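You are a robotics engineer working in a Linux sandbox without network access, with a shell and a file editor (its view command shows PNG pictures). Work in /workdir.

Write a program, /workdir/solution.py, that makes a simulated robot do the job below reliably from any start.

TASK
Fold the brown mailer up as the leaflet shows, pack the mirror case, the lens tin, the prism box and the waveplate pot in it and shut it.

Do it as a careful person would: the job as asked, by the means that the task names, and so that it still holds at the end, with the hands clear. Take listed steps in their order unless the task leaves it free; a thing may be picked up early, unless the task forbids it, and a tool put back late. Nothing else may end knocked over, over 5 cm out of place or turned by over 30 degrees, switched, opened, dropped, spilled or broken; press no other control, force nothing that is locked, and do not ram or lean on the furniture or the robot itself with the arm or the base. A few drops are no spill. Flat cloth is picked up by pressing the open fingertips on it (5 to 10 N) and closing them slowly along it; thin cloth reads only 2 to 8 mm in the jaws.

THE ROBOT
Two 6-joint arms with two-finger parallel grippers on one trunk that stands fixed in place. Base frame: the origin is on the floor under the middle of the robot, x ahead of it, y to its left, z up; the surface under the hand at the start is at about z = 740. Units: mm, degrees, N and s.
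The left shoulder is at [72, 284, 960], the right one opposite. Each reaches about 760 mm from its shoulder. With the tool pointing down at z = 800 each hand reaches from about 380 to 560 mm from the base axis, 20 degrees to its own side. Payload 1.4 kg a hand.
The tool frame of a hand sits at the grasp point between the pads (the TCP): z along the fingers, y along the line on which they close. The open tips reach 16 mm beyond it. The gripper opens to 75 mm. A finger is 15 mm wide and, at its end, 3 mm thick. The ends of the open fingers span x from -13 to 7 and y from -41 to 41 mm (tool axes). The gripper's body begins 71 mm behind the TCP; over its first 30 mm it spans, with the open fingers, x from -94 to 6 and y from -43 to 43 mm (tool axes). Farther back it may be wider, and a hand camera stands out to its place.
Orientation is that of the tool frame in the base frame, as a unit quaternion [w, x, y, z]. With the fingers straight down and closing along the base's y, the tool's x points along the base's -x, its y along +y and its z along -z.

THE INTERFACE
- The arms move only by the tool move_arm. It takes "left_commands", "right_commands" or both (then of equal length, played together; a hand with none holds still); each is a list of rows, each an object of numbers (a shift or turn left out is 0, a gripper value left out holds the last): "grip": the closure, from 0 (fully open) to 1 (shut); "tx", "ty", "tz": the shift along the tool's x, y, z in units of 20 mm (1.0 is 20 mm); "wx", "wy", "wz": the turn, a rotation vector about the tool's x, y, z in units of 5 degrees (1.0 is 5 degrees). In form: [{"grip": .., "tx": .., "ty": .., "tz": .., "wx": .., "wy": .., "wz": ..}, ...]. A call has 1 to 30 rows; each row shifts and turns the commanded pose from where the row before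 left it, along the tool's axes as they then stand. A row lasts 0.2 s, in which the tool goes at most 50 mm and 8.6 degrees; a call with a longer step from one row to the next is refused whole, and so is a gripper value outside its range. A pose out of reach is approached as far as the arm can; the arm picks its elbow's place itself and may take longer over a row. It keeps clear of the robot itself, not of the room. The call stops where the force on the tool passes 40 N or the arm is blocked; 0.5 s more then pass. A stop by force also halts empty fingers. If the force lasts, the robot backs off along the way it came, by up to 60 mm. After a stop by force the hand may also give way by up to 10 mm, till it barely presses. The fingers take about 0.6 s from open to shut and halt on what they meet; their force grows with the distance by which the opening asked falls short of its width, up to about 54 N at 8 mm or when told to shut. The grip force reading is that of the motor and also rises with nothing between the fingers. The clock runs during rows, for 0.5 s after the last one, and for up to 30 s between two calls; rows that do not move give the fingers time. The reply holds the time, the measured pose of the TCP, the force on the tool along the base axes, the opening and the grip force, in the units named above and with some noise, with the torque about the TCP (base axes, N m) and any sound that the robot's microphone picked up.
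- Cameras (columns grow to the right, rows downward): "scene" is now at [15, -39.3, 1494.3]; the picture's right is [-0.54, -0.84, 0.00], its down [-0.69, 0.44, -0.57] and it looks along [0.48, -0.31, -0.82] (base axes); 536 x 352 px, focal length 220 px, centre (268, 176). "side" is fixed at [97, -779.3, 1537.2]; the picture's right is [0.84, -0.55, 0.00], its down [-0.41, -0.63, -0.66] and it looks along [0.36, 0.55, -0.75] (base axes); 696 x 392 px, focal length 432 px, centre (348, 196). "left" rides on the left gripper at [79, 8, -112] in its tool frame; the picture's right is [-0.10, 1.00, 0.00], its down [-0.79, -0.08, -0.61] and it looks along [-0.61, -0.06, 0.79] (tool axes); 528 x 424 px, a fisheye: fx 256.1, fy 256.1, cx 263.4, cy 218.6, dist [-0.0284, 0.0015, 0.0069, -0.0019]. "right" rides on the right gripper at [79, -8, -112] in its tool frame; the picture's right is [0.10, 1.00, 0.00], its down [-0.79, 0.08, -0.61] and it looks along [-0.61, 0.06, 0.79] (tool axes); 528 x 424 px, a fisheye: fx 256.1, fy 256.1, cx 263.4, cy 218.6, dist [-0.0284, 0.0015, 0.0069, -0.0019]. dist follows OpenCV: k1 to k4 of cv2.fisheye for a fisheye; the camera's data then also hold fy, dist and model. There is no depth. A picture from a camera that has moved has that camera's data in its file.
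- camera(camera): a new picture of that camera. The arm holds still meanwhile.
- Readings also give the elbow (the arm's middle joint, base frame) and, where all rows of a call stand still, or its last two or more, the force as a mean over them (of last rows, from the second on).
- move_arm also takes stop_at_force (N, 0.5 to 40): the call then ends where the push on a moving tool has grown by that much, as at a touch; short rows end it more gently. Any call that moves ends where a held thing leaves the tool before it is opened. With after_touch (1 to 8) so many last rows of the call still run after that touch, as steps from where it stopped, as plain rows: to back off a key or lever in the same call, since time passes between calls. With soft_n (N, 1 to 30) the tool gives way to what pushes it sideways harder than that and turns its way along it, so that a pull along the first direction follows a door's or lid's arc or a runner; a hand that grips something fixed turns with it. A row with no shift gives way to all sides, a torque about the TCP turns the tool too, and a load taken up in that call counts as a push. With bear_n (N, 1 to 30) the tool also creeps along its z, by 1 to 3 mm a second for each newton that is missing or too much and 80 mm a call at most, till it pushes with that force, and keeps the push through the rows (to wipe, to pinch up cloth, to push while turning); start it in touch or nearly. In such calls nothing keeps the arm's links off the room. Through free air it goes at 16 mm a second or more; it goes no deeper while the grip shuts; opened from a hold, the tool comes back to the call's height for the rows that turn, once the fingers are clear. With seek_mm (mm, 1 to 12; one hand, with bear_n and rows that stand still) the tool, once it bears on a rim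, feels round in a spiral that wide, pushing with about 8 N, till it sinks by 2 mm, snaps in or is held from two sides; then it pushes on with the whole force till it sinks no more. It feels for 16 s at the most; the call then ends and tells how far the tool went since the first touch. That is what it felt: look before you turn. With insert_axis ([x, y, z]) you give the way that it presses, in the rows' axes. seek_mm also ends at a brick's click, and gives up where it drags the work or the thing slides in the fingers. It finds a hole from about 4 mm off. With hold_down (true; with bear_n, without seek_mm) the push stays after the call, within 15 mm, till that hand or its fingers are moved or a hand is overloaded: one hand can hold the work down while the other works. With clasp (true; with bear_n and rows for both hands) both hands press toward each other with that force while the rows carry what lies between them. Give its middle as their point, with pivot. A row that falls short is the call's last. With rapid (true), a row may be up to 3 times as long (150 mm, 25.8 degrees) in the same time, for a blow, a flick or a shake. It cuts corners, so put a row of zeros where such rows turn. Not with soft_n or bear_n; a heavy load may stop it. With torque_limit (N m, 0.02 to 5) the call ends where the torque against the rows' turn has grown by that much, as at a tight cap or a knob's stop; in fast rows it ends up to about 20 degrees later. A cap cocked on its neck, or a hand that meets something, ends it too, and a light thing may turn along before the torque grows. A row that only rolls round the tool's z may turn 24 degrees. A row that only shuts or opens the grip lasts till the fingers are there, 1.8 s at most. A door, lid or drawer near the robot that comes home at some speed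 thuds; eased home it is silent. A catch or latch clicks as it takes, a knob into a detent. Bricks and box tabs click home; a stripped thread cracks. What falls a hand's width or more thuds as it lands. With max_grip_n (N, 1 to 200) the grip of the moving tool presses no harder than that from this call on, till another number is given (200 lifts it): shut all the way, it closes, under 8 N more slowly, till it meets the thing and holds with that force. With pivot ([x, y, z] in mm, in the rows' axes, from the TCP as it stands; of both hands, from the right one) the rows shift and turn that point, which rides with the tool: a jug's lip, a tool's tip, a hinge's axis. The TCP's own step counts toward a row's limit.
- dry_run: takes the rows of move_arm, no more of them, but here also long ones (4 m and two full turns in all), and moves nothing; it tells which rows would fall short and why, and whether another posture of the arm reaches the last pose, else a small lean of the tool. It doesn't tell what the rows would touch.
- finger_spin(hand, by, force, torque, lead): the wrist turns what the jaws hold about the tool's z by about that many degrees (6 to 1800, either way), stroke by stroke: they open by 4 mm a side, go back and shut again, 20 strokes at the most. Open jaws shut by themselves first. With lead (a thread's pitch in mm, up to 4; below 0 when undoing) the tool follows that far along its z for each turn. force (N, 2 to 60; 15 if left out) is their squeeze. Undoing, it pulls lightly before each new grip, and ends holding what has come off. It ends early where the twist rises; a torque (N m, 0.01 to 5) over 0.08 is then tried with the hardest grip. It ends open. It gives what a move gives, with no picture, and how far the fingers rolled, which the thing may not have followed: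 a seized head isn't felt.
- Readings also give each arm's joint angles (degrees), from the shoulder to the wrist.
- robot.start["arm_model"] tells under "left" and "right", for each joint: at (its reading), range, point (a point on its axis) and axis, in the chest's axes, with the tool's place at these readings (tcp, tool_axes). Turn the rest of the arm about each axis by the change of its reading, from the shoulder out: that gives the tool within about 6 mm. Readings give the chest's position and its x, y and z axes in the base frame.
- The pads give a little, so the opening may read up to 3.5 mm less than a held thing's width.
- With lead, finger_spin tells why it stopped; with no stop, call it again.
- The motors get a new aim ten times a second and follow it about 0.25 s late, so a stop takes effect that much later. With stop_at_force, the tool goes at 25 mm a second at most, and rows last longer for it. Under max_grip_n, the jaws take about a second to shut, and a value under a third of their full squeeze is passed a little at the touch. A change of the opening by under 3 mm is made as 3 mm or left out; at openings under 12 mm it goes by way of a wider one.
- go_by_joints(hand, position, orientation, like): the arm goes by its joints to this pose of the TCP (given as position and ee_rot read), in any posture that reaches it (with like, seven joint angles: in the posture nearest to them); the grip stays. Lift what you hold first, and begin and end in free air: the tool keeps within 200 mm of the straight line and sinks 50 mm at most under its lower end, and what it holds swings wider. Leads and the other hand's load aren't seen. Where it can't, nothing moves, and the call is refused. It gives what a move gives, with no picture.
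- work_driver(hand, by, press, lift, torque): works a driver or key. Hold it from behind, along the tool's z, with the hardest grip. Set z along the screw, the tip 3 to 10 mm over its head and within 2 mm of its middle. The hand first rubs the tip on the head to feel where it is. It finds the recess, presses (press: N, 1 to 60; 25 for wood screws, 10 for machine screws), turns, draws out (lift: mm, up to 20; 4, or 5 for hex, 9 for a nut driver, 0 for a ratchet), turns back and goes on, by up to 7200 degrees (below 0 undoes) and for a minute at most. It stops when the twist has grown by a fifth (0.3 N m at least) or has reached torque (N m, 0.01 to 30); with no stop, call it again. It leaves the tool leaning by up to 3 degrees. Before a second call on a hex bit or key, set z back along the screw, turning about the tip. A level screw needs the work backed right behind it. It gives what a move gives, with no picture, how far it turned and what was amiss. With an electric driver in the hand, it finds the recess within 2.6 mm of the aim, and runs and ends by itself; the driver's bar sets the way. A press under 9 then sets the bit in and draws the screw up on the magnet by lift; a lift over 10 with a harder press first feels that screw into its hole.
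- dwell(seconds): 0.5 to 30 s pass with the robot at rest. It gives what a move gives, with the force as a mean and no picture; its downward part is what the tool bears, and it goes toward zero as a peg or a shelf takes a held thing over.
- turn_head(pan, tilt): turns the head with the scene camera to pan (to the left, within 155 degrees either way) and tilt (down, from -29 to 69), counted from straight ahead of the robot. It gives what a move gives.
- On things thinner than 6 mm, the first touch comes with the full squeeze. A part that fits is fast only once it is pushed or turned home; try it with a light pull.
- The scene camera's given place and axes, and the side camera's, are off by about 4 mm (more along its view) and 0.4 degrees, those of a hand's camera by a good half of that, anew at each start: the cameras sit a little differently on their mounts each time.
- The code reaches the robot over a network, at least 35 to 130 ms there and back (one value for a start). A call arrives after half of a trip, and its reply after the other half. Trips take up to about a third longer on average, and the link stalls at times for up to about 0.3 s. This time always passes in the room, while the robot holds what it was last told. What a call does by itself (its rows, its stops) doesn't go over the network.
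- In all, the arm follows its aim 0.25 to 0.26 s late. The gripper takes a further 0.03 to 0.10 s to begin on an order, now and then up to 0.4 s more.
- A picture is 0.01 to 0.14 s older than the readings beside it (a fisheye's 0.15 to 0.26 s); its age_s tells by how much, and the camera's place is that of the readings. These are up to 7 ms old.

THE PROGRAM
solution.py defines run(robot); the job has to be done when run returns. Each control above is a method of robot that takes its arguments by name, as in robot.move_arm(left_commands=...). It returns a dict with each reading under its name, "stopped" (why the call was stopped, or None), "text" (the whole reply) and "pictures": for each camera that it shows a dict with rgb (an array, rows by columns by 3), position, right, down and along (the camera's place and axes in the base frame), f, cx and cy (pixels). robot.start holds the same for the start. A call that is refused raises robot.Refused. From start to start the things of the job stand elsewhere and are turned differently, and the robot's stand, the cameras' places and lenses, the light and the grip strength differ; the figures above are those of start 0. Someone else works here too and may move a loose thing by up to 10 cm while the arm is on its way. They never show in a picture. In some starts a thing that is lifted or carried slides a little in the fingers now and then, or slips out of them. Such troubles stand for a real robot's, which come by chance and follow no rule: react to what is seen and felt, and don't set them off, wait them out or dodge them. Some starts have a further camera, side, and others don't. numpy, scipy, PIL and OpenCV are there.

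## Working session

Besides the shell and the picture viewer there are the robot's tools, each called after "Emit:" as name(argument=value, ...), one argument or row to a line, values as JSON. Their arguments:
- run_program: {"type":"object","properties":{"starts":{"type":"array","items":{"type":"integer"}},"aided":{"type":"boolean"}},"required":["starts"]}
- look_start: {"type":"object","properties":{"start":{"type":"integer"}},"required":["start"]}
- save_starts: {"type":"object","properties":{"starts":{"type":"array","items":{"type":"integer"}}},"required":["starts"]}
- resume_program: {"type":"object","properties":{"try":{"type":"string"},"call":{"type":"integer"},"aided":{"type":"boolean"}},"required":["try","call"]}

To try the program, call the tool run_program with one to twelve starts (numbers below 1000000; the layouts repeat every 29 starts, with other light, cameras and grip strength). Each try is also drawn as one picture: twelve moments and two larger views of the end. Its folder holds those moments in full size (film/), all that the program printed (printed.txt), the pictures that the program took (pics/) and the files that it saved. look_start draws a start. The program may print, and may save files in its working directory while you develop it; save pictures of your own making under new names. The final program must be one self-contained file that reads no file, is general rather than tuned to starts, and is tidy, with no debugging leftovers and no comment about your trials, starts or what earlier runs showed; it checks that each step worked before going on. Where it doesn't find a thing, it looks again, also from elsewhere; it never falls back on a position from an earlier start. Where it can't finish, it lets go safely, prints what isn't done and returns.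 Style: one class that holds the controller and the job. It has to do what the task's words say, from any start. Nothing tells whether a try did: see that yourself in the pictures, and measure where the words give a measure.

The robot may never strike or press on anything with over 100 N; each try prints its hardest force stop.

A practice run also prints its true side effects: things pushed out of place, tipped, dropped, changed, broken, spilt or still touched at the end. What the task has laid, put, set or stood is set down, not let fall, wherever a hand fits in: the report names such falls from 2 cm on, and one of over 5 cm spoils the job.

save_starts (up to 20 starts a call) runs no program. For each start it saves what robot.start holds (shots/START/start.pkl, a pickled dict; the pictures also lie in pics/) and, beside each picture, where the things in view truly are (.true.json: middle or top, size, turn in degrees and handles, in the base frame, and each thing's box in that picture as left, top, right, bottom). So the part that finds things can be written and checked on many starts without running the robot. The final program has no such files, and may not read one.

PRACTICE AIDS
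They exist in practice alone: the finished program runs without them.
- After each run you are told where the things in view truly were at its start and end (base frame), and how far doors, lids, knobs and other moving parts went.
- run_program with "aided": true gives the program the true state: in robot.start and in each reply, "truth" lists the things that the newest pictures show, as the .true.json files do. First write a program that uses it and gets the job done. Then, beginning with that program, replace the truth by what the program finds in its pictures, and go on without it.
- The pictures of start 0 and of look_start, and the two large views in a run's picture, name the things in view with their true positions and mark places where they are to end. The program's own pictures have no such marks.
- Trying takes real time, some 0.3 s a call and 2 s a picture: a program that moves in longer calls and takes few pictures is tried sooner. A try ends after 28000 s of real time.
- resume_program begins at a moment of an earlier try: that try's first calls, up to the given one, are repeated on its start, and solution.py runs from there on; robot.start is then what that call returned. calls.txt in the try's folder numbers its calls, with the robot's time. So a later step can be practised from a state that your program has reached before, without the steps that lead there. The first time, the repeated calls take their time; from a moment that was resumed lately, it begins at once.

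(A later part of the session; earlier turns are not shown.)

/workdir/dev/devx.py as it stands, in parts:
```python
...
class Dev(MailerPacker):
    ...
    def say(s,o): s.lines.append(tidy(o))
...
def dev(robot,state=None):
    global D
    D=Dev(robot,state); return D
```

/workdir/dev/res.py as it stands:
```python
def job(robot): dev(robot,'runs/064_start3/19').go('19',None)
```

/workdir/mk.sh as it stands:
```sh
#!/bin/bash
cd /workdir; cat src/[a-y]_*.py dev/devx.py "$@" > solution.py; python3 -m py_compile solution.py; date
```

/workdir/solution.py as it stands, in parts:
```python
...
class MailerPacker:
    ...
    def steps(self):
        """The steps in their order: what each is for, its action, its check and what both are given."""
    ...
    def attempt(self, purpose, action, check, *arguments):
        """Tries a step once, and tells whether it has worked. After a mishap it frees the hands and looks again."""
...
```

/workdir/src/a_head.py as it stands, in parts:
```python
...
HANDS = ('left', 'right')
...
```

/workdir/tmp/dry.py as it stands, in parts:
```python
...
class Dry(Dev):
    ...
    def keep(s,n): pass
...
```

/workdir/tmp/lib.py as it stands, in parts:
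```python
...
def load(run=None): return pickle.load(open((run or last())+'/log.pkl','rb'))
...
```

```bash
cd /workdir && grep -l "not in the fingers" runs/0[678]*/printed.txt | while read f; do d=$(dirname $f); [ -f $d/notes.txt ] && echo $d $(grep -c "not in the fingers" $f); done | tail -20; grep -n "note\|remark" src/e_things.py src/f_job.py | head -40
```

```text
runs/064_start3 1
runs/064_start4 1
runs/070_start11 1
runs/070_start5 1
runs/070_start6 1
runs/073_start19 1
runs/073_start20 1
runs/073_start22 1
runs/074_start54 1
runs/074_start57 1
runs/075_start35 1
runs/075_start39 1
runs/075_start40 1
runs/083_start210 1
runs/083_start213 1
runs/083_start216 1
runs/086_start217 1
runs/086_start221 1
src/e_things.py:52:            self.note('things %s' % {name[:4]: round(float(score), 2) for name, (score, place) in matches.items()})
src/e_things.py:106:            self.note(f'see {name} {score:.2f} {seen - place}', thing=(name, seen))
src/e_things.py:114:        self.note('down', hand, frame=WORLD)
src/e_things.py:272:            self.note('blocked', hand)
src/e_things.py:274:        self.note('placed', hand)
src/e_things.py:279:        self.note('packed', thing=(name, apply(self.mailer, (x, y, 0))))
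src/e_things.py:292:            self.note(f'inside {name} {score:.2f}', thing=(name, place))
src/f_job.py:226:            self.note(f'MISHAP {purpose}: {mishap}')
```

```bash
cd /workdir
for d in 073_start19 073_start20 073_start22 074_start54 074_start57 075_start35 075_start39 075_start40 083_start210 083_start213 086_start217; do echo == $d; grep -B3 -A1 "not in the fingers" runs/$d/notes.txt | cut -c1-190; done
cat > tmp/empt.py <<'EOF'
exec(open('/workdir/tmp/lib.py').read())
for d in sys.argv[1:]:
    run='/workdir/runs/'+d; L=load(run); t=open(run+'/notes.txt').read()
    for m in re.finditer(r'the (\w+ \w+) is not in the fingers #(\d+)',t):
        name,c=m[1],int(m[2]); print(d,name,c)
        for e in L:
            if c-3<=e['call']<=c+1:
                T=e['T'].get(name,{}); print('  ',e['call'],e['name'],[(round(e['now'][h+'_width'],1),round(e['now'][h+'_finger_force'])) for h in HANDS],T.get('centre'),T.get('yaw'),T.get('tilt'),e['reply'].get('stopped'),re.findall('heard: (.*)',e['reply']['text']))
EOF
python3 tmp/empt.py 073_start19 073_start20 073_start22 074_start54 074_start57 075_start35 075_start39 075_start40 2>&1 | cut -c1-170
```

```text
== 073_start19
see prism box 0.71 [-1 1.1 0.9] #328 d=-1,-0,0 true-est [0.3 0.2] z749 yaw -140 tilt 0
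guide [1 1 1] #330 d=-1,-0,0 | r [389 -23 27] e[2 -2 -1] F[1 0 1] w64.0
down #331 d=-1,-0,0 | r [355 -389 748] e[-1 -2 0] F[-1 1 1] w64.0
MISHAP pack the prism box: the prism box is not in the fingers #333 d=-1,-0,-0
things {'mirr': 0.8, 'pris': 0.8, 'wave': 0.8, 'lens': 0.62} #352 d=-1,-0,-0
== 073_start20
see mirror case 0.80 [2.5 -0.3 0.3] #53 d=-0,-0,0 true-est [-3.9 -0.1] z749 yaw 173 tilt 0
guide [0 -1 1] #55 d=-0,-0,0 | l [-297 257 26] e[-1 0 -2] F[0 1 1] w74.5
down #56 d=-0,-0,0 | l [395 328 747] e[0 0 -1] F[0 1 1] w74.5
MISHAP clear the table: the mirror case is not in the fingers #58 d=-0,-0,-0
 fit 0.95 #70 d=-0,0,-0
== 073_start22
see mirror case 0.81 [1.1 0.9 -0.9] #70 d=0,-0,0 true-est [-1.3 -1.1] z749 yaw -170 tilt 0
guide [0 0 -1] #72 d=0,-0,0 | l [-387 67 29] e[1 0 1] F[0 0 0] w74.9
down #73 d=0,-0,0 | l [517 314 750] e[1 0 2] F[0 1 1] w74.9
MISHAP clear the table: the mirror case is not in the fingers #75 d=0,-0,-0
 fit 0.96 #87 d=0,-0,-0
== 074_start54
see prism box 0.77 [2.8 4 0.8] #349 d=-1,1,0 true-est [-5.3 -4.8] z749 yaw 49 tilt 0
guide [1 0 -2] #351 d=-1,1,0 | r [291 223 31] e[1 -1 3] F[0 0 1] w63.8
down #352 d=-1,1,0 | r [609 -289 749] e[-1 1 1] F[1 0 1] w63.8
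MISHAP pack the prism box: the prism box is not in the fingers #354 d=-1,1,0
things {'mirr': 0.85, 'pris': 0.83, 'wave': 0.79, 'lens': 0.74} #373 d=-1,1,0
== 074_start57
see lens tin 0.63 [0.1 -0.6 -0.7] #444 d=-0,-0,0 true-est [1 -1.3] z749 yaw -96 tilt 0
guide [1 1 -2] #446 d=-0,-0,0 | l [-281 185 31] e[1 -2 3] F[0 0 0] w72.2
down #447 d=-0,-0,0 | l [564 285 752] e[-1 -1 4] F[1 -1 1] w72.2
MISHAP pack the lens tin: the lens tin is not in the fingers #449 d=-0,-0,-0
inside prism box 0.79 #464 d=-0,-0,0 true-est [-0.9 2.4] z752 yaw -179 tilt 0
== 075_start35
see lens tin 0.66 [-0.6 -0.7 0.6] #36 d=0,-0,0 true-est [1.3 -1.5] z749 yaw 157 tilt 0
guide [1 1 1] #38 d=0,-0,0 | l [-166 433 27] e[-1 -3 -1] F[0 1 0] w72.0
down #39 d=0,-0,0 | l [406 220 748] e[-3 -2 0] F[0 0 1] w72.0
MISHAP clear the table: the lens tin is not in the fingers #41 d=0,-0,0
 fit 0.95 #53 d=0,-0,0
== 075_start39
see mirror case 0.79 [-1.2 -1.2 -1.6] #348 d=-1,-0,0 true-est [4.3 0.5] z749 yaw 106 tilt 0
guide [1 0 1] #350 d=-1,-0,0 | l [-417 76 27] e[-1 -1 -1] F[0 -1 1] w75.0
down #351 d=-1,-0,0 | l [463 415 748] e[0 0 0] F[0 -1 1] w75.0
MISHAP pack the mirror case: the mirror case is not in the fingers #353 d=-1,-0,-0
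things {'wave': 0.89, 'pris': 0.83, 'mirr': 0.82, 'lens': 0.66} #372 d=-1,-0,-0
== 075_start40
see mirror case 0.83 [1.7 0.8 -1.2] #36 d=-0,0,0 true-est [-4.4 -1.3] z749 yaw -77 tilt 0
guide [1 0 0] #38 d=-0,0,0 | l [332 -40 28] e[0 2 0] F[0 0 0] w75.0
down #39 d=-0,0,0 | l [455 285 748] e[0 -1 0] F[0 0 0] w75.0
MISHAP clear the table: the mirror case is not in the fingers #41 d=-0,0,-0
 fit 0.96 #53 d=-0,0,-0
== 083_start210
see waveplate pot 0.77 [1.5 -0.9 8.6] #53 d=-0,-0,0 true-est [0.4 0.8] z749 yaw -139 tilt 0
guide [-1 -1 -1] #55 d=-0,-0,0 | r [213 212 29] e[-1 1 1] F[0 0 1] w65.6
down #56 d=-0,-0,0 | r [517 -317 750] e[1 1 2] F[0 0 0] w65.6
MISHAP clear the table: the waveplate pot is not in the fingers #58 d=-0,-0,-0
 fit 0.96 #70 d=-0,-0,-0
== 083_start213
see mirror case 0.81 [1.2 -0.2 1 ] #53 d=-0,-0,0 true-est [-1 0.3] z749 yaw 78 tilt 0
guide [0 0 1] #55 d=-0,-0,0 | l [174 277 27] e[0 0 -1] F[-1 1 0] w74.9
down #56 d=-0,-0,0 | l [456 386 748] e[0 -1 0] F[0 0 2] w74.9
MISHAP clear the table: the mirror case is not in the fingers #58 d=-0,-0,-0
 fit 0.95 #70 d=-0,-0,-0
== 086_start217
see lens tin 0.59 [-2 -2.9 -0.9] #545 d=-1,1,-1 true-est [6.1 1.9] z749 yaw 96 tilt 0
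guide [2 1 2] #547 d=-1,1,-1 | l [-484 -51 25] e[2 -2 -3] F[0 0 2] w72.1
down #548 d=-1,1,-1 | l [344 484 745] e[-1 -1 -3] F[-1 0 0] w72.1
MISHAP pack the lens tin: the lens tin is not in the fingers #550 d=-1,1,-1
inside mirror case 0.79 #566 d=-1,1,-1 true-est [0.6 1.5] z752 yaw 177 tilt 0
073_start19 prism box 333
   330 move_arm [(75.1, 0), (64.0, 0)] [338.0, -334.0, 749.0] -143.0 0 None []
   331 move_arm [(75.1, 0), (64.0, 0)] [338.0, -333.0, 749.0] -144.0 0 None []
   332 move_arm [(75.1, 0), (0.0, 43)] [338.0, -333.0, 749.0] -144.0 0 None []
   333 move_arm [(75.1, 0), (0.0, 44)] [338.0, -333.0, 749.0] -144.0 0 None []
   334 move_arm [(75.1, 0), (47.5, 0)] [338.0, -333.0, 749.0] -144.0 0 None []
073_start20 mirror case 58
   55 move_arm [(74.5, 0), (75.0, 0)] [446.0, 362.0, 749.0] 172.0 0 None []
   56 move_arm [(74.5, 0), (75.0, 0)] [446.0, 362.0, 749.0] 172.0 0 None []
   57 move_arm [(0.0, 43), (75.0, 0)] [446.0, 362.0, 749.0] 172.0 0 None []
   58 move_arm [(0.0, 43), (75.0, 0)] [446.0, 362.0, 749.0] 172.0 0 None []
   59 move_arm [(59.4, 0), (75.0, 0)] [446.0, 362.0, 749.0] 172.0 0 None []
073_start22 mirror case 75
   72 move_arm [(74.9, 0), (74.9, 0)] [440.0, 350.0, 749.0] -167.0 0 None []
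   73 move_arm [(74.9, 0), (74.9, 0)] [440.0, 350.0, 749.0] -167.0 0 None []
   74 move_arm [(0.0, 40), (74.9, 0)] [440.0, 350.0, 749.0] -167.0 0 None []
   75 move_arm [(0.0, 40), (74.9, 0)] [440.0, 350.0, 749.0] -167.0 0 None []
   76 move_arm [(59.3, 0), (74.9, 0)] [440.0, 350.0, 749.0] -167.0 0 None []
074_start54 prism box 354
   351 move_arm [(75.0, 0), (63.8, 0)] [588.0, -218.0, 749.0] 45.0 0 None []
   352 move_arm [(75.0, 0), (63.8, 0)] [588.0, -218.0, 749.0] 45.0 0 None []
   353 move_arm [(75.0, 0), (0.0, 41)] [588.0, -218.0, 749.0] 45.0 0 None []
   354 move_arm [(75.0, 0), (0.0, 40)] [588.0, -218.0, 749.0] 45.0 0 None []
   355 move_arm [(75.0, 0), (47.3, 0)] [588.0, -218.0, 749.0] 45.0 0 None []
074_start57 lens tin 449
   446 move_arm [(72.2, 0), (74.9, 0)] [549.0, 363.0, 749.0] -95.0 0 None []
   447 move_arm [(72.2, 0), (74.9, 0)] [549.0, 363.0, 749.0] -95.0 0 None []
   448 move_arm [(0.0, 38), (74.9, 0)] [549.0, 363.0, 749.0] -95.0 0 None []
   449 move_arm [(0.0, 38), (74.9, 0)] [549.0, 363.0, 749.0] -95.0 0 None []
   450 move_arm [(55.0, 0), (74.9, 0)] [549.0, 363.0, 749.0] -95.0 0 None []
075_start35 lens tin 41
   38 move_arm [(72.0, 0), (75.0, 0)] [329.0, 275.0, 749.0] 152.0 0 None []
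   39 move_arm [(72.0, 0), (75.0, 0)] [329.0, 275.0, 749.0] 152.0 0 None []
   40 move_arm [(0.0, 45), (75.0, 0)] [329.0, 275.0, 749.0] 152.0 0 None []
   41 move_arm [(0.0, 45), (75.0, 0)] [329.0, 275.0, 749.0] 152.0 0 None []
   42 move_arm [(55.2, 0), (75.0, 0)] [329.0, 275.0, 749.0] 152.0 0 None []
075_start39 mirror case 353
   350 move_arm [(75.0, 0), (75.0, 0)] [391.0, 398.0, 749.0] 106.0 0 None []
   351 move_arm [(75.0, 0), (75.0, 0)] [391.0, 398.0, 749.0] 106.0 0 None []
   352 move_arm [(0.0, 40), (75.0, 0)] [391.0, 398.0, 749.0] 106.0 0 None []
   353 move_arm [(0.0, 41), (75.0, 0)] [391.0, 398.0, 749.0] 106.0 0 None []
   354 move_arm [(58.5, 0), (75.0, 0)] [391.0, 398.0, 749.0] 106.0 0 None []
075_start40 mirror case 41
   38 move_arm [(75.0, 0), (75.0, 0)] [527.0, 301.0, 749.0] -76.0 0 None []
   39 move_arm [(75.0, 0), (75.0, 0)] [527.0, 301.0, 749.0] -76.0 0 None []
   40 move_arm [(0.0, 40), (75.0, 0)] [527.0, 301.0, 749.0] -76.0 0 None []
   41 move_arm [(0.0, 39), (75.0, 0)] [527.0, 301.0, 749.0] -76.0 0 None []
   42 move_arm [(59.0, 0), (75.0, 0)] [527.0, 301.0, 749.0] -76.0 0 None []
```

```bash
cd /workdir && cp solution.py old/final_087.py && cat > dev/upto2.py <<'EOF'
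def job(robot):
    d=dev(robot)
    for k in range(3):
        st=d.steps()[k]
        for n in range(2 if k!=1 else 1):
            if d.attempt(*st): break
            d.say(f'RETRY {st[0]} #{d.calls}')
        else: raise RuntimeError('could not '+st[0])
        d.keep(k)
EOF
./mk.sh dev/upto2.py; cat res.sh; cat tmp/ed.py
```

```text
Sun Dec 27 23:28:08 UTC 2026
#!/bin/bash
# ./res.sh RUN STATE [UNTIL] : builds a solution.py that goes on after a kept state
cd /workdir; R=$(ls -d runs/$1*); U=None; [ -n "$3" ] && U="'$3'"
echo "def job(robot): dev(robot,'$R/$2').go('$2',$U)" > dev/res.py; ./mk.sh dev/res.py; echo $R; grep "== state $2 " $R/notes.txt
import re
def sub(p,a,b,n=1):
    p='/workdir/'+p; t=open(p).read()
    if a not in t: print('!!! MISS',p,repr(a[:90])); return
    open(p,'w').write(t.replace(a,b) if n==0 else t.replace(a,b,n))
def between(p,a,b,new):
    p='/workdir/'+p; t=open(p).read()
    if a not in t or (b and b not in t[t.index(a):]): print('!!! MISS',p,repr(a[:60]),repr(b)); return
    i=t.index(a); j=t.index(b,i) if b else len(t); open(p,'w').write(t[:i]+new+t[j:])
```

Emit:
run_program(
  starts=[327,319],
  aided=true,
)

```text
start 327: the program ran to its end; ended at 221 s after 135 calls; force stops 0; side effects: none; picture: runs/090_start327/film.png
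truly, at the start (base frame, mm): brown mailer middle [291.0, -105.0, 741.0], turned -57.0 degrees; mirror case middle [245.0, 230.0, 749.0], turned -118.0 degrees; brown mailer inside top [294.0, -103.0, 743.0], turned -57.0 degrees; lens tin middle [394.0, 190.0, 749.0], turned 110.0 degrees; prism box middle [192.0, -333.0, 749.0], turned -9.0 degrees; waveplate pot middle [306.0, -447.0, 749.0], turned 104.0 degrees; brown mailer left back ear middle [299.0, 61.0, 741.0], turned to 0.0 degrees (shut 90.0, open 0.0); brown mailer left outer wall middle [215.0, 13.0, 741.0], turned to 0.0 degrees (shut 90.0, open 0.0); brown mailer left wall top middle [196.0, 42.0, 741.0], turned to 0.0 degrees (shut 90.0, open 0.0); brown mailer back wall middle [373.0, -52.0, 741.0], turned to -0.0 degrees (shut 90.0, open 0.0); brown mailer left inner wall middle [177.0, 71.0, 741.0], turned to 0.0 degrees (shut 90.0, open 0.0); brown mailer right outer wall middle [366.0, -223.0, 741.0], turned to 0.0 degrees (shut 90.0, open 0.0); brown mailer right front ear middle [282.0, -271.0, 741.0], turned to -0.0 degrees (shut 90.0, open 0.0); brown mailer right wall top middle [385.0, -252.0, 741.0], turned to 0.0 degrees (shut 90.0, open 0.0); brown mailer left front ear middle [136.0, -44.0, 741.0], turned to -0.0 degrees (shut 90.0, open 0.0); brown mailer left lid wing middle [390.0, 103.0, 741.0], turned to 0.0 degrees (shut 90.0, open 0.0)
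truly, at the end (base frame, mm): brown mailer middle [291.0, -105.0, 741.0], turned -57.0 degrees; mirror case middle [361.0, 447.0, 749.0], turned -154.0 degrees; brown mailer inside top [294.0, -103.0, 743.0], turned -57.0 degrees; lens tin middle [478.0, 220.0, 749.0], turned 110.0 degrees; prism box middle [388.0, -408.0, 749.0], turned -19.0 degrees; waveplate pot middle [306.0, -447.0, 749.0], turned 104.0 degrees; brown mailer right front ear middle [282.0, -271.0, 741.0], turned to -0.0 degrees (shut 90.0, open 0.0); brown mailer right inner wall middle [404.0, -281.0, 741.0], turned to 0.0 degrees (shut 90.0, open 0.0); brown mailer right wall top middle [385.0, -252.0, 741.0], turned to 0.0 degrees (shut 90.0, open 0.0); brown mailer right outer wall middle [366.0, -223.0, 741.0], turned to 0.0 degrees (shut 90.0, open 0.0); brown mailer front wall middle [208.0, -158.0, 741.0], turned to 0.0 degrees (shut 90.0, open 0.0); brown mailer right back ear middle [445.0, -166.0, 741.0], turned to 0.0 degrees (shut 90.0, open 0.0)
truly, parts that move: brown mailer left back ear turns from 90 (shut) to 0 (open) degrees: 0 at the start, 0 to 0 on the way, 0 at the end; brown mailer left outer wall turns from 90 (shut) to 0 (open) degrees: 0 at the start, 0 to 0 on the way, 0 at the end; brown mailer left wall top turns from 90 (shut) to 0 (open) degrees: 0 at the start, 0 to 0 on the way, 0 at the end; brown mailer back wall turns from 90 (shut) to 0 (open) degrees: -0 at the start, -0 to -0 on the way, -0 at the end; brown mailer left inner wall turns from 90 (shut) to 0 (open) degrees: 0 at the start, 0 to 0 on the way, 0 at the end; brown mailer right outer wall turns from 90 (shut) to 0 (open) degrees: 0 at the start, 0 to 0 on the way, 0 at the end; brown mailer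 right front ear turns from 90 (shut) to 0 (open) degrees: -0 at the start, -0 to -0 on the way, -0 at the end; brown mailer right wall top turns from 90 (shut) to 0 (open) degrees: 0 at the start, 0 to 0 on the way, 0 at the end
Trying to clear the table: the lens tin is not in the fingers
ABORT #133 RuntimeError('could not clear the table')

start 319: the program ran to its end; ended at 240 s after 135 calls; force stops 1, the hardest at 40 N; side effects: none; picture: runs/090_start319/film.png
truly, at the start (base frame, mm): brown mailer middle [538.0, -261.0, 741.0], turned 85.0 degrees; mirror case middle [512.0, 135.0, 749.0], turned -21.0 degrees; brown mailer inside top [534.0, -261.0, 743.0], turned 85.0 degrees; lens tin middle [360.0, 123.0, 749.0], turned -129.0 degrees; prism box middle [263.0, -500.0, 749.0], turned 87.0 degrees; waveplate pot middle [402.0, -554.0, 749.0], turned -146.0 degrees; brown mailer left lid wing middle [331.0, -363.0, 741.0], turned to 0.0 degrees (shut 90.0, open 0.0); brown mailer lid middle [344.0, -243.0, 741.0], turned to 0.0 degrees (shut 90.0, open 0.0); brown mailer tuck flap middle [252.0, -234.0, 741.0], turned to -0.0 degrees (shut 90.0, open 0.0); brown mailer right lid wing middle [354.0, -122.0, 741.0], turned to 0.0 degrees (shut 90.0, open 0.0); brown mailer left back ear middle [429.0, -386.0, 741.0], turned to 0.0 degrees (shut 90.0, open 0.0); brown mailer back wall middle [440.0, -252.0, 741.0], turned to -0.0 degrees (shut 90.0, open 0.0); brown mailer right back ear middle [454.0, -118.0, 741.0], turned to 0.0 degrees (shut 90.0, open 0.0); brown mailer left outer wall middle [524.0, -401.0, 741.0], turned to 0.0 degrees (shut 90.0, open 0.0); brown mailer left wall top middle [521.0, -435.0, 741.0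], turned to 0.0 degrees (shut 90.0, open 0.0); brown mailer left inner wall middle [518.0, -469.0, 741.0], turned to 0.0 degrees (shut 90.0, open 0.0)
truly, at the end (base frame, mm): brown mailer middle [397.0, -42.0, 742.0], turned -10.0 degrees; mirror case middle [474.0, 417.0, 749.0], turned 16.0 degrees; brown mailer inside top [398.0, -38.0, 743.0], turned -10.0 degrees; lens tin middle [370.0, 440.0, 749.0], turned -75.0 degrees; prism box middle [263.0, -500.0, 749.0], turned 87.0 degrees; waveplate pot middle [402.0, -554.0, 749.0], turned -146.0 degrees; brown mailer left lid wing middle [312.0, 172.0, 742.0], turned to 0.2 degrees (shut 90.0, open 0.0); brown mailer tuck flap middle [447.0, 241.0, 742.0], turned to 0.2 degrees (shut 90.0, open 0.0); brown mailer left front ear middle [248.0, -114.0, 742.0], turned to 0.1 degrees (shut 90.0, open 0.0); brown mailer front wall middle [380.0, -138.0, 741.0], turned to 0.0 degrees (shut 90.0, open 0.0); brown mailer lid middle [431.0, 150.0, 742.0], turned to 0.0 degrees (shut 90.0, open 0.0)
truly, parts that move: brown mailer left lid wing turns from 90 (shut) to 0 (open) degrees: 0 at the start, 0 to 0.2 on the way, 0.2 at the end; brown mailer lid turns from 90 (shut) to 0 (open) degrees: 0 at the start, -0.2 to 0 on the way, 0 at the end; brown mailer tuck flap turns from 90 (shut) to 0 (open) degrees: -0 at the start, -0 to 0.2 on the way, 0.2 at the end; brown mailer right lid wing turns from 90 (shut) to 0 (open) degrees: 0 at the start, -0.1 to 0.2 on the way, 0.2 at the end; brown mailer left back ear turns from 90 (shut) to 0 (open) degrees: 0 at the start, 0 to 0.2 on the way, 0.2 at the end; brown mailer back wall turns from 90 (shut) to 0 (open) degrees: -0 at the start, -0 to 0.2 on the way, -0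 at the end; brown mailer right back ear turns from 90 (shut) to 0 (open) degrees: 0 at the start, 0 to 0.3 on the way, 0.3 at the end; brown mailer left outer wall turns from 90 (shut) to 0 (open) degrees: 0 at the start, 0 to 0 on the way, 0 at the end
Trying to lay the blank out: stopped in row 2 (left hand): the force on the tool passed its limit at 40 N (the readings are from after the stop); the commanded pose is now the measured one
DONE 135
```

```bash
cd /workdir && cp old/final_087.py solution.py; cut -c1-220 runs/090_start327/notes.txt | grep -v "^  *fit" | head -50; python3 - <<'EOF'
exec(open('/workdir/tmp/lib.py').read())
L=load('/workdir/runs/090_start327')
for e in L:
    if 93<=e['call']<=104:
        T=e['T']['prism box']; n=e['now']; print(e['call'],e['name'],np.round(n['right_position']),n['right_contact_force'],n['right_width'],T['centre'],T['yaw'],T['tilt'],e['reply'].get('stopped'))
print()
L=load('/workdir/runs/090_start319')
for e in L:
    if 68<=e['call']<=96 and e['name']=='move_arm':
        n=e['now']; print(e['call'],*[(np.round(n[h+'_position']).tolist(),np.round(n[h+'_contact_force']).tolist()) for h in HANDS],np.round(n['left_joint angles']).tolist(),(e['reply'].get('stopped') or '')[:40])
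EOF
grep -v "^  *fit" runs/090_start319/notes.txt | cut -c1-260 | tail -22
```

```text
cal [array([-0.1, 0 , 0.3, 0.5, -0.1, 2.3]), array([-0.4, -0.2, 0.4, 4 , -1.2, 0.3])] eye [0.3 1.7 -3 -0.1 0.1 -0.4] gauge [-1.8 0.6 -0.2]
== state 0 find the blank call 29
things {'mirr': 0.85, 'wave': 0.84, 'lens': 0.79, 'pris': 0.46} #33 d=0,-0,0
things {'pris': 0.5} #35 d=0,-0,0
things {'pris': 0.44} #40 d=0,-0,0
things {'pris': 0.77} #44 d=0,-0,0
see mirror case 0.83 [0 0.2 0.4] #49 d=0,-0,0 true-est [0.1 -0.4] z749 yaw -118 tilt 0
guide [1 1 1] #51 d=0,-0,0 | l [-307 142 27] e[0 -2 -1] F[-1 -1 1] w74.9
down #52 d=0,-0,0 | l [243 230 747] e[-1 -1 -1] F[0 0 0] w74.9
things {'wave': 0.84, 'mirr': 0.82, 'lens': 0.79, 'pris': 0.46} #64 d=0,-0,0
things {'pris': 0.51} #66 d=0,-0,0
things {'pris': 0.45} #71 d=0,-0,0
things {'pris': 0.77} #75 d=0,-0,0
see prism box 0.69 [-0.3 -5 2.5] #79 d=0,-0,0 true-est [-2.8 2.6] z749 yaw -9 tilt 0
guide [2 0 0] #81 d=0,-0,0 | r [139 -208 27] e[-2 -2 -1] F[-1 0 1] w64.4
down #82 d=0,-0,0 | r [189 -334 748] e[-3 1 0] F[0 -2 1] w64.4
things {'wave': 0.85, 'pris': 0.84, 'mirr': 0.82, 'lens': 0.79} #94 d=0,-0,0
see prism box 0.80 [2.4 -1.2 0.5] #96 d=0,-0,0 true-est [-4.2 1.3] z749 yaw -15 tilt 0
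guide [1 0 0] #98 d=0,-0,0 | r [198 -153 27] e[-1 -1 -1] F[0 0 0] w64.0
down #99 d=0,-0,0 | r [269 -354 748] e[0 0 0] F[-1 0 1] w64.0
things {'wave': 0.84, 'mirr': 0.82, 'pris': 0.8, 'lens': 0.8} #111 d=0,-0,0
see lens tin 0.70 [-1 -0.9 -1.4] #113 d=0,-0,0 true-est [0.5 0.2] z749 yaw 110 tilt 0
guide [0 0 1] #115 d=0,-0,0 | l [-191 246 26] e[0 -1 -2] F[0 0 0] w71.8
down #116 d=0,-0,0 | l [392 189 748] e[0 -1 0] F[1 1 1] w71.8
MISHAP clear the table: the lens tin is not in the fingers #118 d=0,-0,0
RETRY clear the table #133
ABORT #133 RuntimeError('could not clear the table') 
end #135 d=0,0,0
93 go_by_joints [ 234. -483.  988.] [-0.3, 0.3, -0.7] 74.9 [267.0, -353.0, 749.0] -15.0 0 None
94 camera [ 234. -483.  988.] [-0.3, 0.3, -0.7] 74.9 [267.0, -353.0, 749.0] -15.0 0 None
95 move_arm [ 267. -358.  839.] [0.2, -0.8, 0.7] 74.9 [267.0, -353.0, 749.0] -15.0 0 None
96 camera [ 267. -358.  839.] [0.2, -0.8, 0.7] 74.9 [267.0, -353.0, 749.0] -15.0 0 None
97 move_arm [ 270. -359.  790.] [-0.3, -0.5, 1.1] 64.0 [267.0, -353.0, 749.0] -15.0 0 None
98 move_arm [ 268. -360.  777.] [0.2, -0.4, 0.5] 64.0 [267.0, -353.0, 749.0] -15.0 0 None
99 move_arm [ 269. -360.  757.] [-0.9, 0.5, 1.1] 64.0 [267.0, -353.0, 749.0] -15.0 0 None
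100 move_arm [ 268. -359.  757.] [-0.4, -0.3, 2.6] 39.2 [268.0, -350.0, 749.0] -15.0 0 None
101 move_arm [ 270. -360.  787.] [-0.4, 0.3, -2.1] 39.2 [269.0, -351.0, 778.0] -15.0 0 None
102 move_arm [ 390. -419.  787.] [-2.8, 1.4, -0.8] 39.2 [389.0, -408.0, 777.0] -18.0 1 None
103 move_arm [ 390. -420.  763.] [0.1, -1.1, 0.2] 39.2 [390.0, -409.0, 754.0] -19.0 1 None
104 move_arm [ 389. -420.  758.] [1.5, -0.6, 3.6] 39.2 [388.0, -409.0, 749.0] -19.0 1 None

70 ([301.0, -164.0, 858.0], [-1.0, 0.0, 0.0]) ([574.0, -344.0, 850.0], [-1.0, 1.0, -0.0]) [62.0, 41.0, 0.0, 81.0, 27.0, 89.0, 4.0] 
71 ([301.0, -167.0, 781.0], [1.0, -2.0, -0.0]) ([574.0, -344.0, 773.0], [-0.0, -0.0, 2.0]) [62.0, 48.0, 0.0, 86.0, 13.0, 89.0, 4.0] 
72 ([301.0, -162.0, 765.0], [0.0, -4.0, 8.0]) ([571.0, -342.0, 761.0], [2.0, -1.0, 9.0]) [62.0, 50.0, 0.0, 87.0, 12.0, 89.0, 4.0] 
73 ([462.0, 132.0, 760.0], [-4.0, -1.0, 6.0]) ([366.0, -163.0, 758.0], [1.0, -2.0, 4.0]) [22.0, 46.0, 0.0, 91.0, 29.0, 90.0, 3.0] 
74 ([478.0, 143.0, 759.0], [1.0, 0.0, -1.0]) ([354.0, -147.0, 760.0], [-0.0, -0.0, -0.0]) [20.0, 47.0, 0.0, 91.0, 27.0, 89.0, 3.0] stopped in row 2 (left hand): the force 
75 ([478.0, 143.0, 759.0], [-0.0, 0.0, -0.0]) ([354.0, -147.0, 760.0], [-0.0, -0.0, 1.0]) [20.0, 47.0, 0.0, 91.0, 27.0, 89.0, 3.0] 
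76 ([477.0, 143.0, 759.0], [2.0, -1.0, -0.0]) ([354.0, -147.0, 760.0], [0.0, 1.0, 1.0]) [20.0, 46.0, 0.0, 91.0, 27.0, 89.0, 2.0] 
77 ([466.0, 148.0, 804.0], [2.0, -1.0, -1.0]) ([354.0, -147.0, 760.0], [-0.0, 0.0, 1.0]) [20.0, 39.0, 0.0, 92.0, 33.0, 89.0, 2.0] 
78 ([455.0, 152.0, 848.0], [-0.0, 0.0, -1.0]) ([354.0, -146.0, 760.0], [0.0, -1.0, -0.0]) [20.0, 33.0, 0.0, 92.0, 40.0, 89.0, 2.0] 
79 ([455.0, 152.0, 874.0], [0.0, -0.0, -1.0]) ([354.0, -146.0, 760.0], [0.0, -1.0, 0.0]) [20.0, 31.0, 0.0, 89.0, 44.0, 89.0, 2.0] 
80 ([455.0, 152.0, 874.0], [0.0, 0.0, -0.0]) ([354.0, -146.0, 760.0], [-0.0, 0.0, -0.0]) [20.0, 31.0, 0.0, 89.0, 44.0, 89.0, 2.0] 
81 ([455.0, 152.0, 874.0], [0.0, -0.0, -0.0]) ([353.0, -147.0, 761.0], [-0.0, 1.0, -0.0]) [20.0, 31.0, 0.0, 89.0, 44.0, 89.0, 2.0] 
82 ([455.0, 152.0, 874.0], [-0.0, 0.0, -0.0]) ([353.0, -149.0, 807.0], [-0.0, -0.0, 0.0]) [20.0, 31.0, 0.0, 89.0, 44.0, 89.0, 2.0] 
83 ([456.0, 152.0, 874.0], [-0.0, 0.0, -1.0]) ([352.0, -150.0, 852.0], [1.0, -0.0, -1.0]) [20.0, 31.0, 0.0, 89.0, 44.0, 89.0, 2.0] 
84 ([456.0, 152.0, 874.0], [0.0, -0.0, -2.0]) ([352.0, -150.0, 873.0], [1.0, 0.0, -1.0]) [20.0, 31.0, 0.0, 89.0, 44.0, 89.0, 2.0] 
85 ([238.0, 477.0, 987.0], [1.0, 0.0, 0.0]) ([238.0, -478.0, 984.0], [1.0, -1.0, 0.0]) [-43.0, 3.0, 0.0, 100.0, 76.0, 90.0, -10.0] 
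89 ([308.0, 63.0, 852.0], [-2.0, 0.0, -1.0]) ([418.0, -254.0, 848.0], [-3.0, 0.0, 0.0]) [42.0, 28.0, 0.0, 98.0, 51.0, 88.0, 4.0] 
90 ([309.0, 62.0, 772.0], [0.0, -0.0, 0.0]) ([418.0, -252.0, 771.0], [1.0, -1.0, 1.0]) [42.0, 38.0, 0.0, 104.0, 36.0, 88.0, 4.0] 
91 ([309.0, 65.0, 758.0], [0.0, -4.0, 7.0]) ([414.0, -251.0, 757.0], [3.0, -2.0, 9.0]) [42.0, 39.0, 0.0, 105.0, 34.0, 89.0, 4.0] 
92 ([401.0, 172.0, 757.0], [-4.0, -1.0, 6.0]) ([330.0, -154.0, 759.0], [3.0, -1.0, 3.0]) [20.0, 43.0, 0.0, 99.0, 36.0, 90.0, 2.0] 
93 ([426.0, 192.0, 757.0], [-1.0, -1.0, 5.0]) ([310.0, -123.0, 759.0], [2.0, 0.0, 5.0]) [16.0, 46.0, 0.0, 93.0, 39.0, 90.0, 2.0] 
94 ([426.0, 190.0, 758.0], [-2.0, -1.0, 6.0]) ([310.0, -124.0, 759.0], [1.0, -0.0, 5.0]) [17.0, 46.0, 0.0, 93.0, 39.0, 91.0, 3.0] 
95 ([424.0, 190.0, 757.0], [0.0, 0.0, 6.0]) ([310.0, -124.0, 759.0], [-1.0, 0.0, 6.0]) [17.0, 46.0, 0.0, 93.0, 39.0, 90.0, 3.0] 
96 ([422.0, 188.0, 845.0], [0.0, 0.0, -0.0]) ([307.0, -130.0, 845.0], [0.0, 0.0, -1.0]) [17.0, 37.0, 0.0, 86.0, 55.0, 90.0, 3.0] 
cal [array([0.2, -0.2, 0.7, 1.6, 0.6, -2.9]), array([0.3, 0 , 0.3, 1.6, 0.7, -2.1])] eye [-2.2 3.5 -1.5 0 -0.2 0.2] gauge [-1.1 -0.5 -0.7]
== state 0 find the blank call 29
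things {'wave': 0.84, 'mirr': 0.83, 'lens': 0.8, 'pris': 0.77} #33 d=0,0,0
see mirror case 0.81 [1.4 1.1 0.6] #36 d=0,0,0 true-est [1 -0.2] z749 yaw -21 tilt 0
guide [0 0 -1] #38 d=0,0,0 | l [392 61 29] e[-1 0 1] F[1 1 2] w75.0
down #39 d=0,0,0 | l [516 135 750] e[1 0 2] F[0 0 1] w75.0
things {'wave': 0.84, 'lens': 0.8, 'mirr': 0.78, 'pris': 0.77} #51 d=0,0,0
see lens tin 0.76 [-0.9 1.4 -2.7] #53 d=0,0,0 true-est [3.1 1.2] z749 yaw -129 tilt 0
guide [1 1 0] #55 d=0,0,0 | l [363 216 28] e[-2 2 0] F[0 1 1] w72.0
down #56 d=0,0,0 | l [359 122 749] e[-1 -1 1] F[0 0 0] w72.0
things {'wave': 0.84, 'mirr': 0.78, 'pris': 0.77, 'lens': 0.74} #68 d=0,0,0
== state 1 clear the table call 69
 >> 74 stopped in row 2 (left hand): the force on the tool passed its limit at 40 N (the readings are from after the stop); the commanded pose is now the measured one
MISHAP lay the blank out: stopped in row 2 (left hand): the force on the tool passed its limit at 40 N (the readings are from after the stop); the commanded pose is now the measured one #74 d=121,121,-60
RETRY lay the blank out #88
guide [-1 -10 0] #94 d=13,81,-27 | l [133 296 4] e[9 6 0] F[-2 0 6] w0.0 | r [-103 48 4] e[6 11 0] F[1 -1 5] w0.0
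guide [12 -2 0] #106 d=-6,11,-9 | l [-52 216 4] e[5 5 0] F[-1 -2 6] w0.0 | r [13 -108 4] e[-28 1 0] F[-1 0 6] w0.0
cal [array([0.1, 0.3, 0.6, 1.6, 0.7, -2.8]), array([0.3, 0.4, 0.4, 1.8, 0.7, -2.2])] eye [-1 5 -4.2 0.1 -0.3 0.2] gauge [-0.5 0.3 0.1]
== state 2 lay the blank out call 135
```

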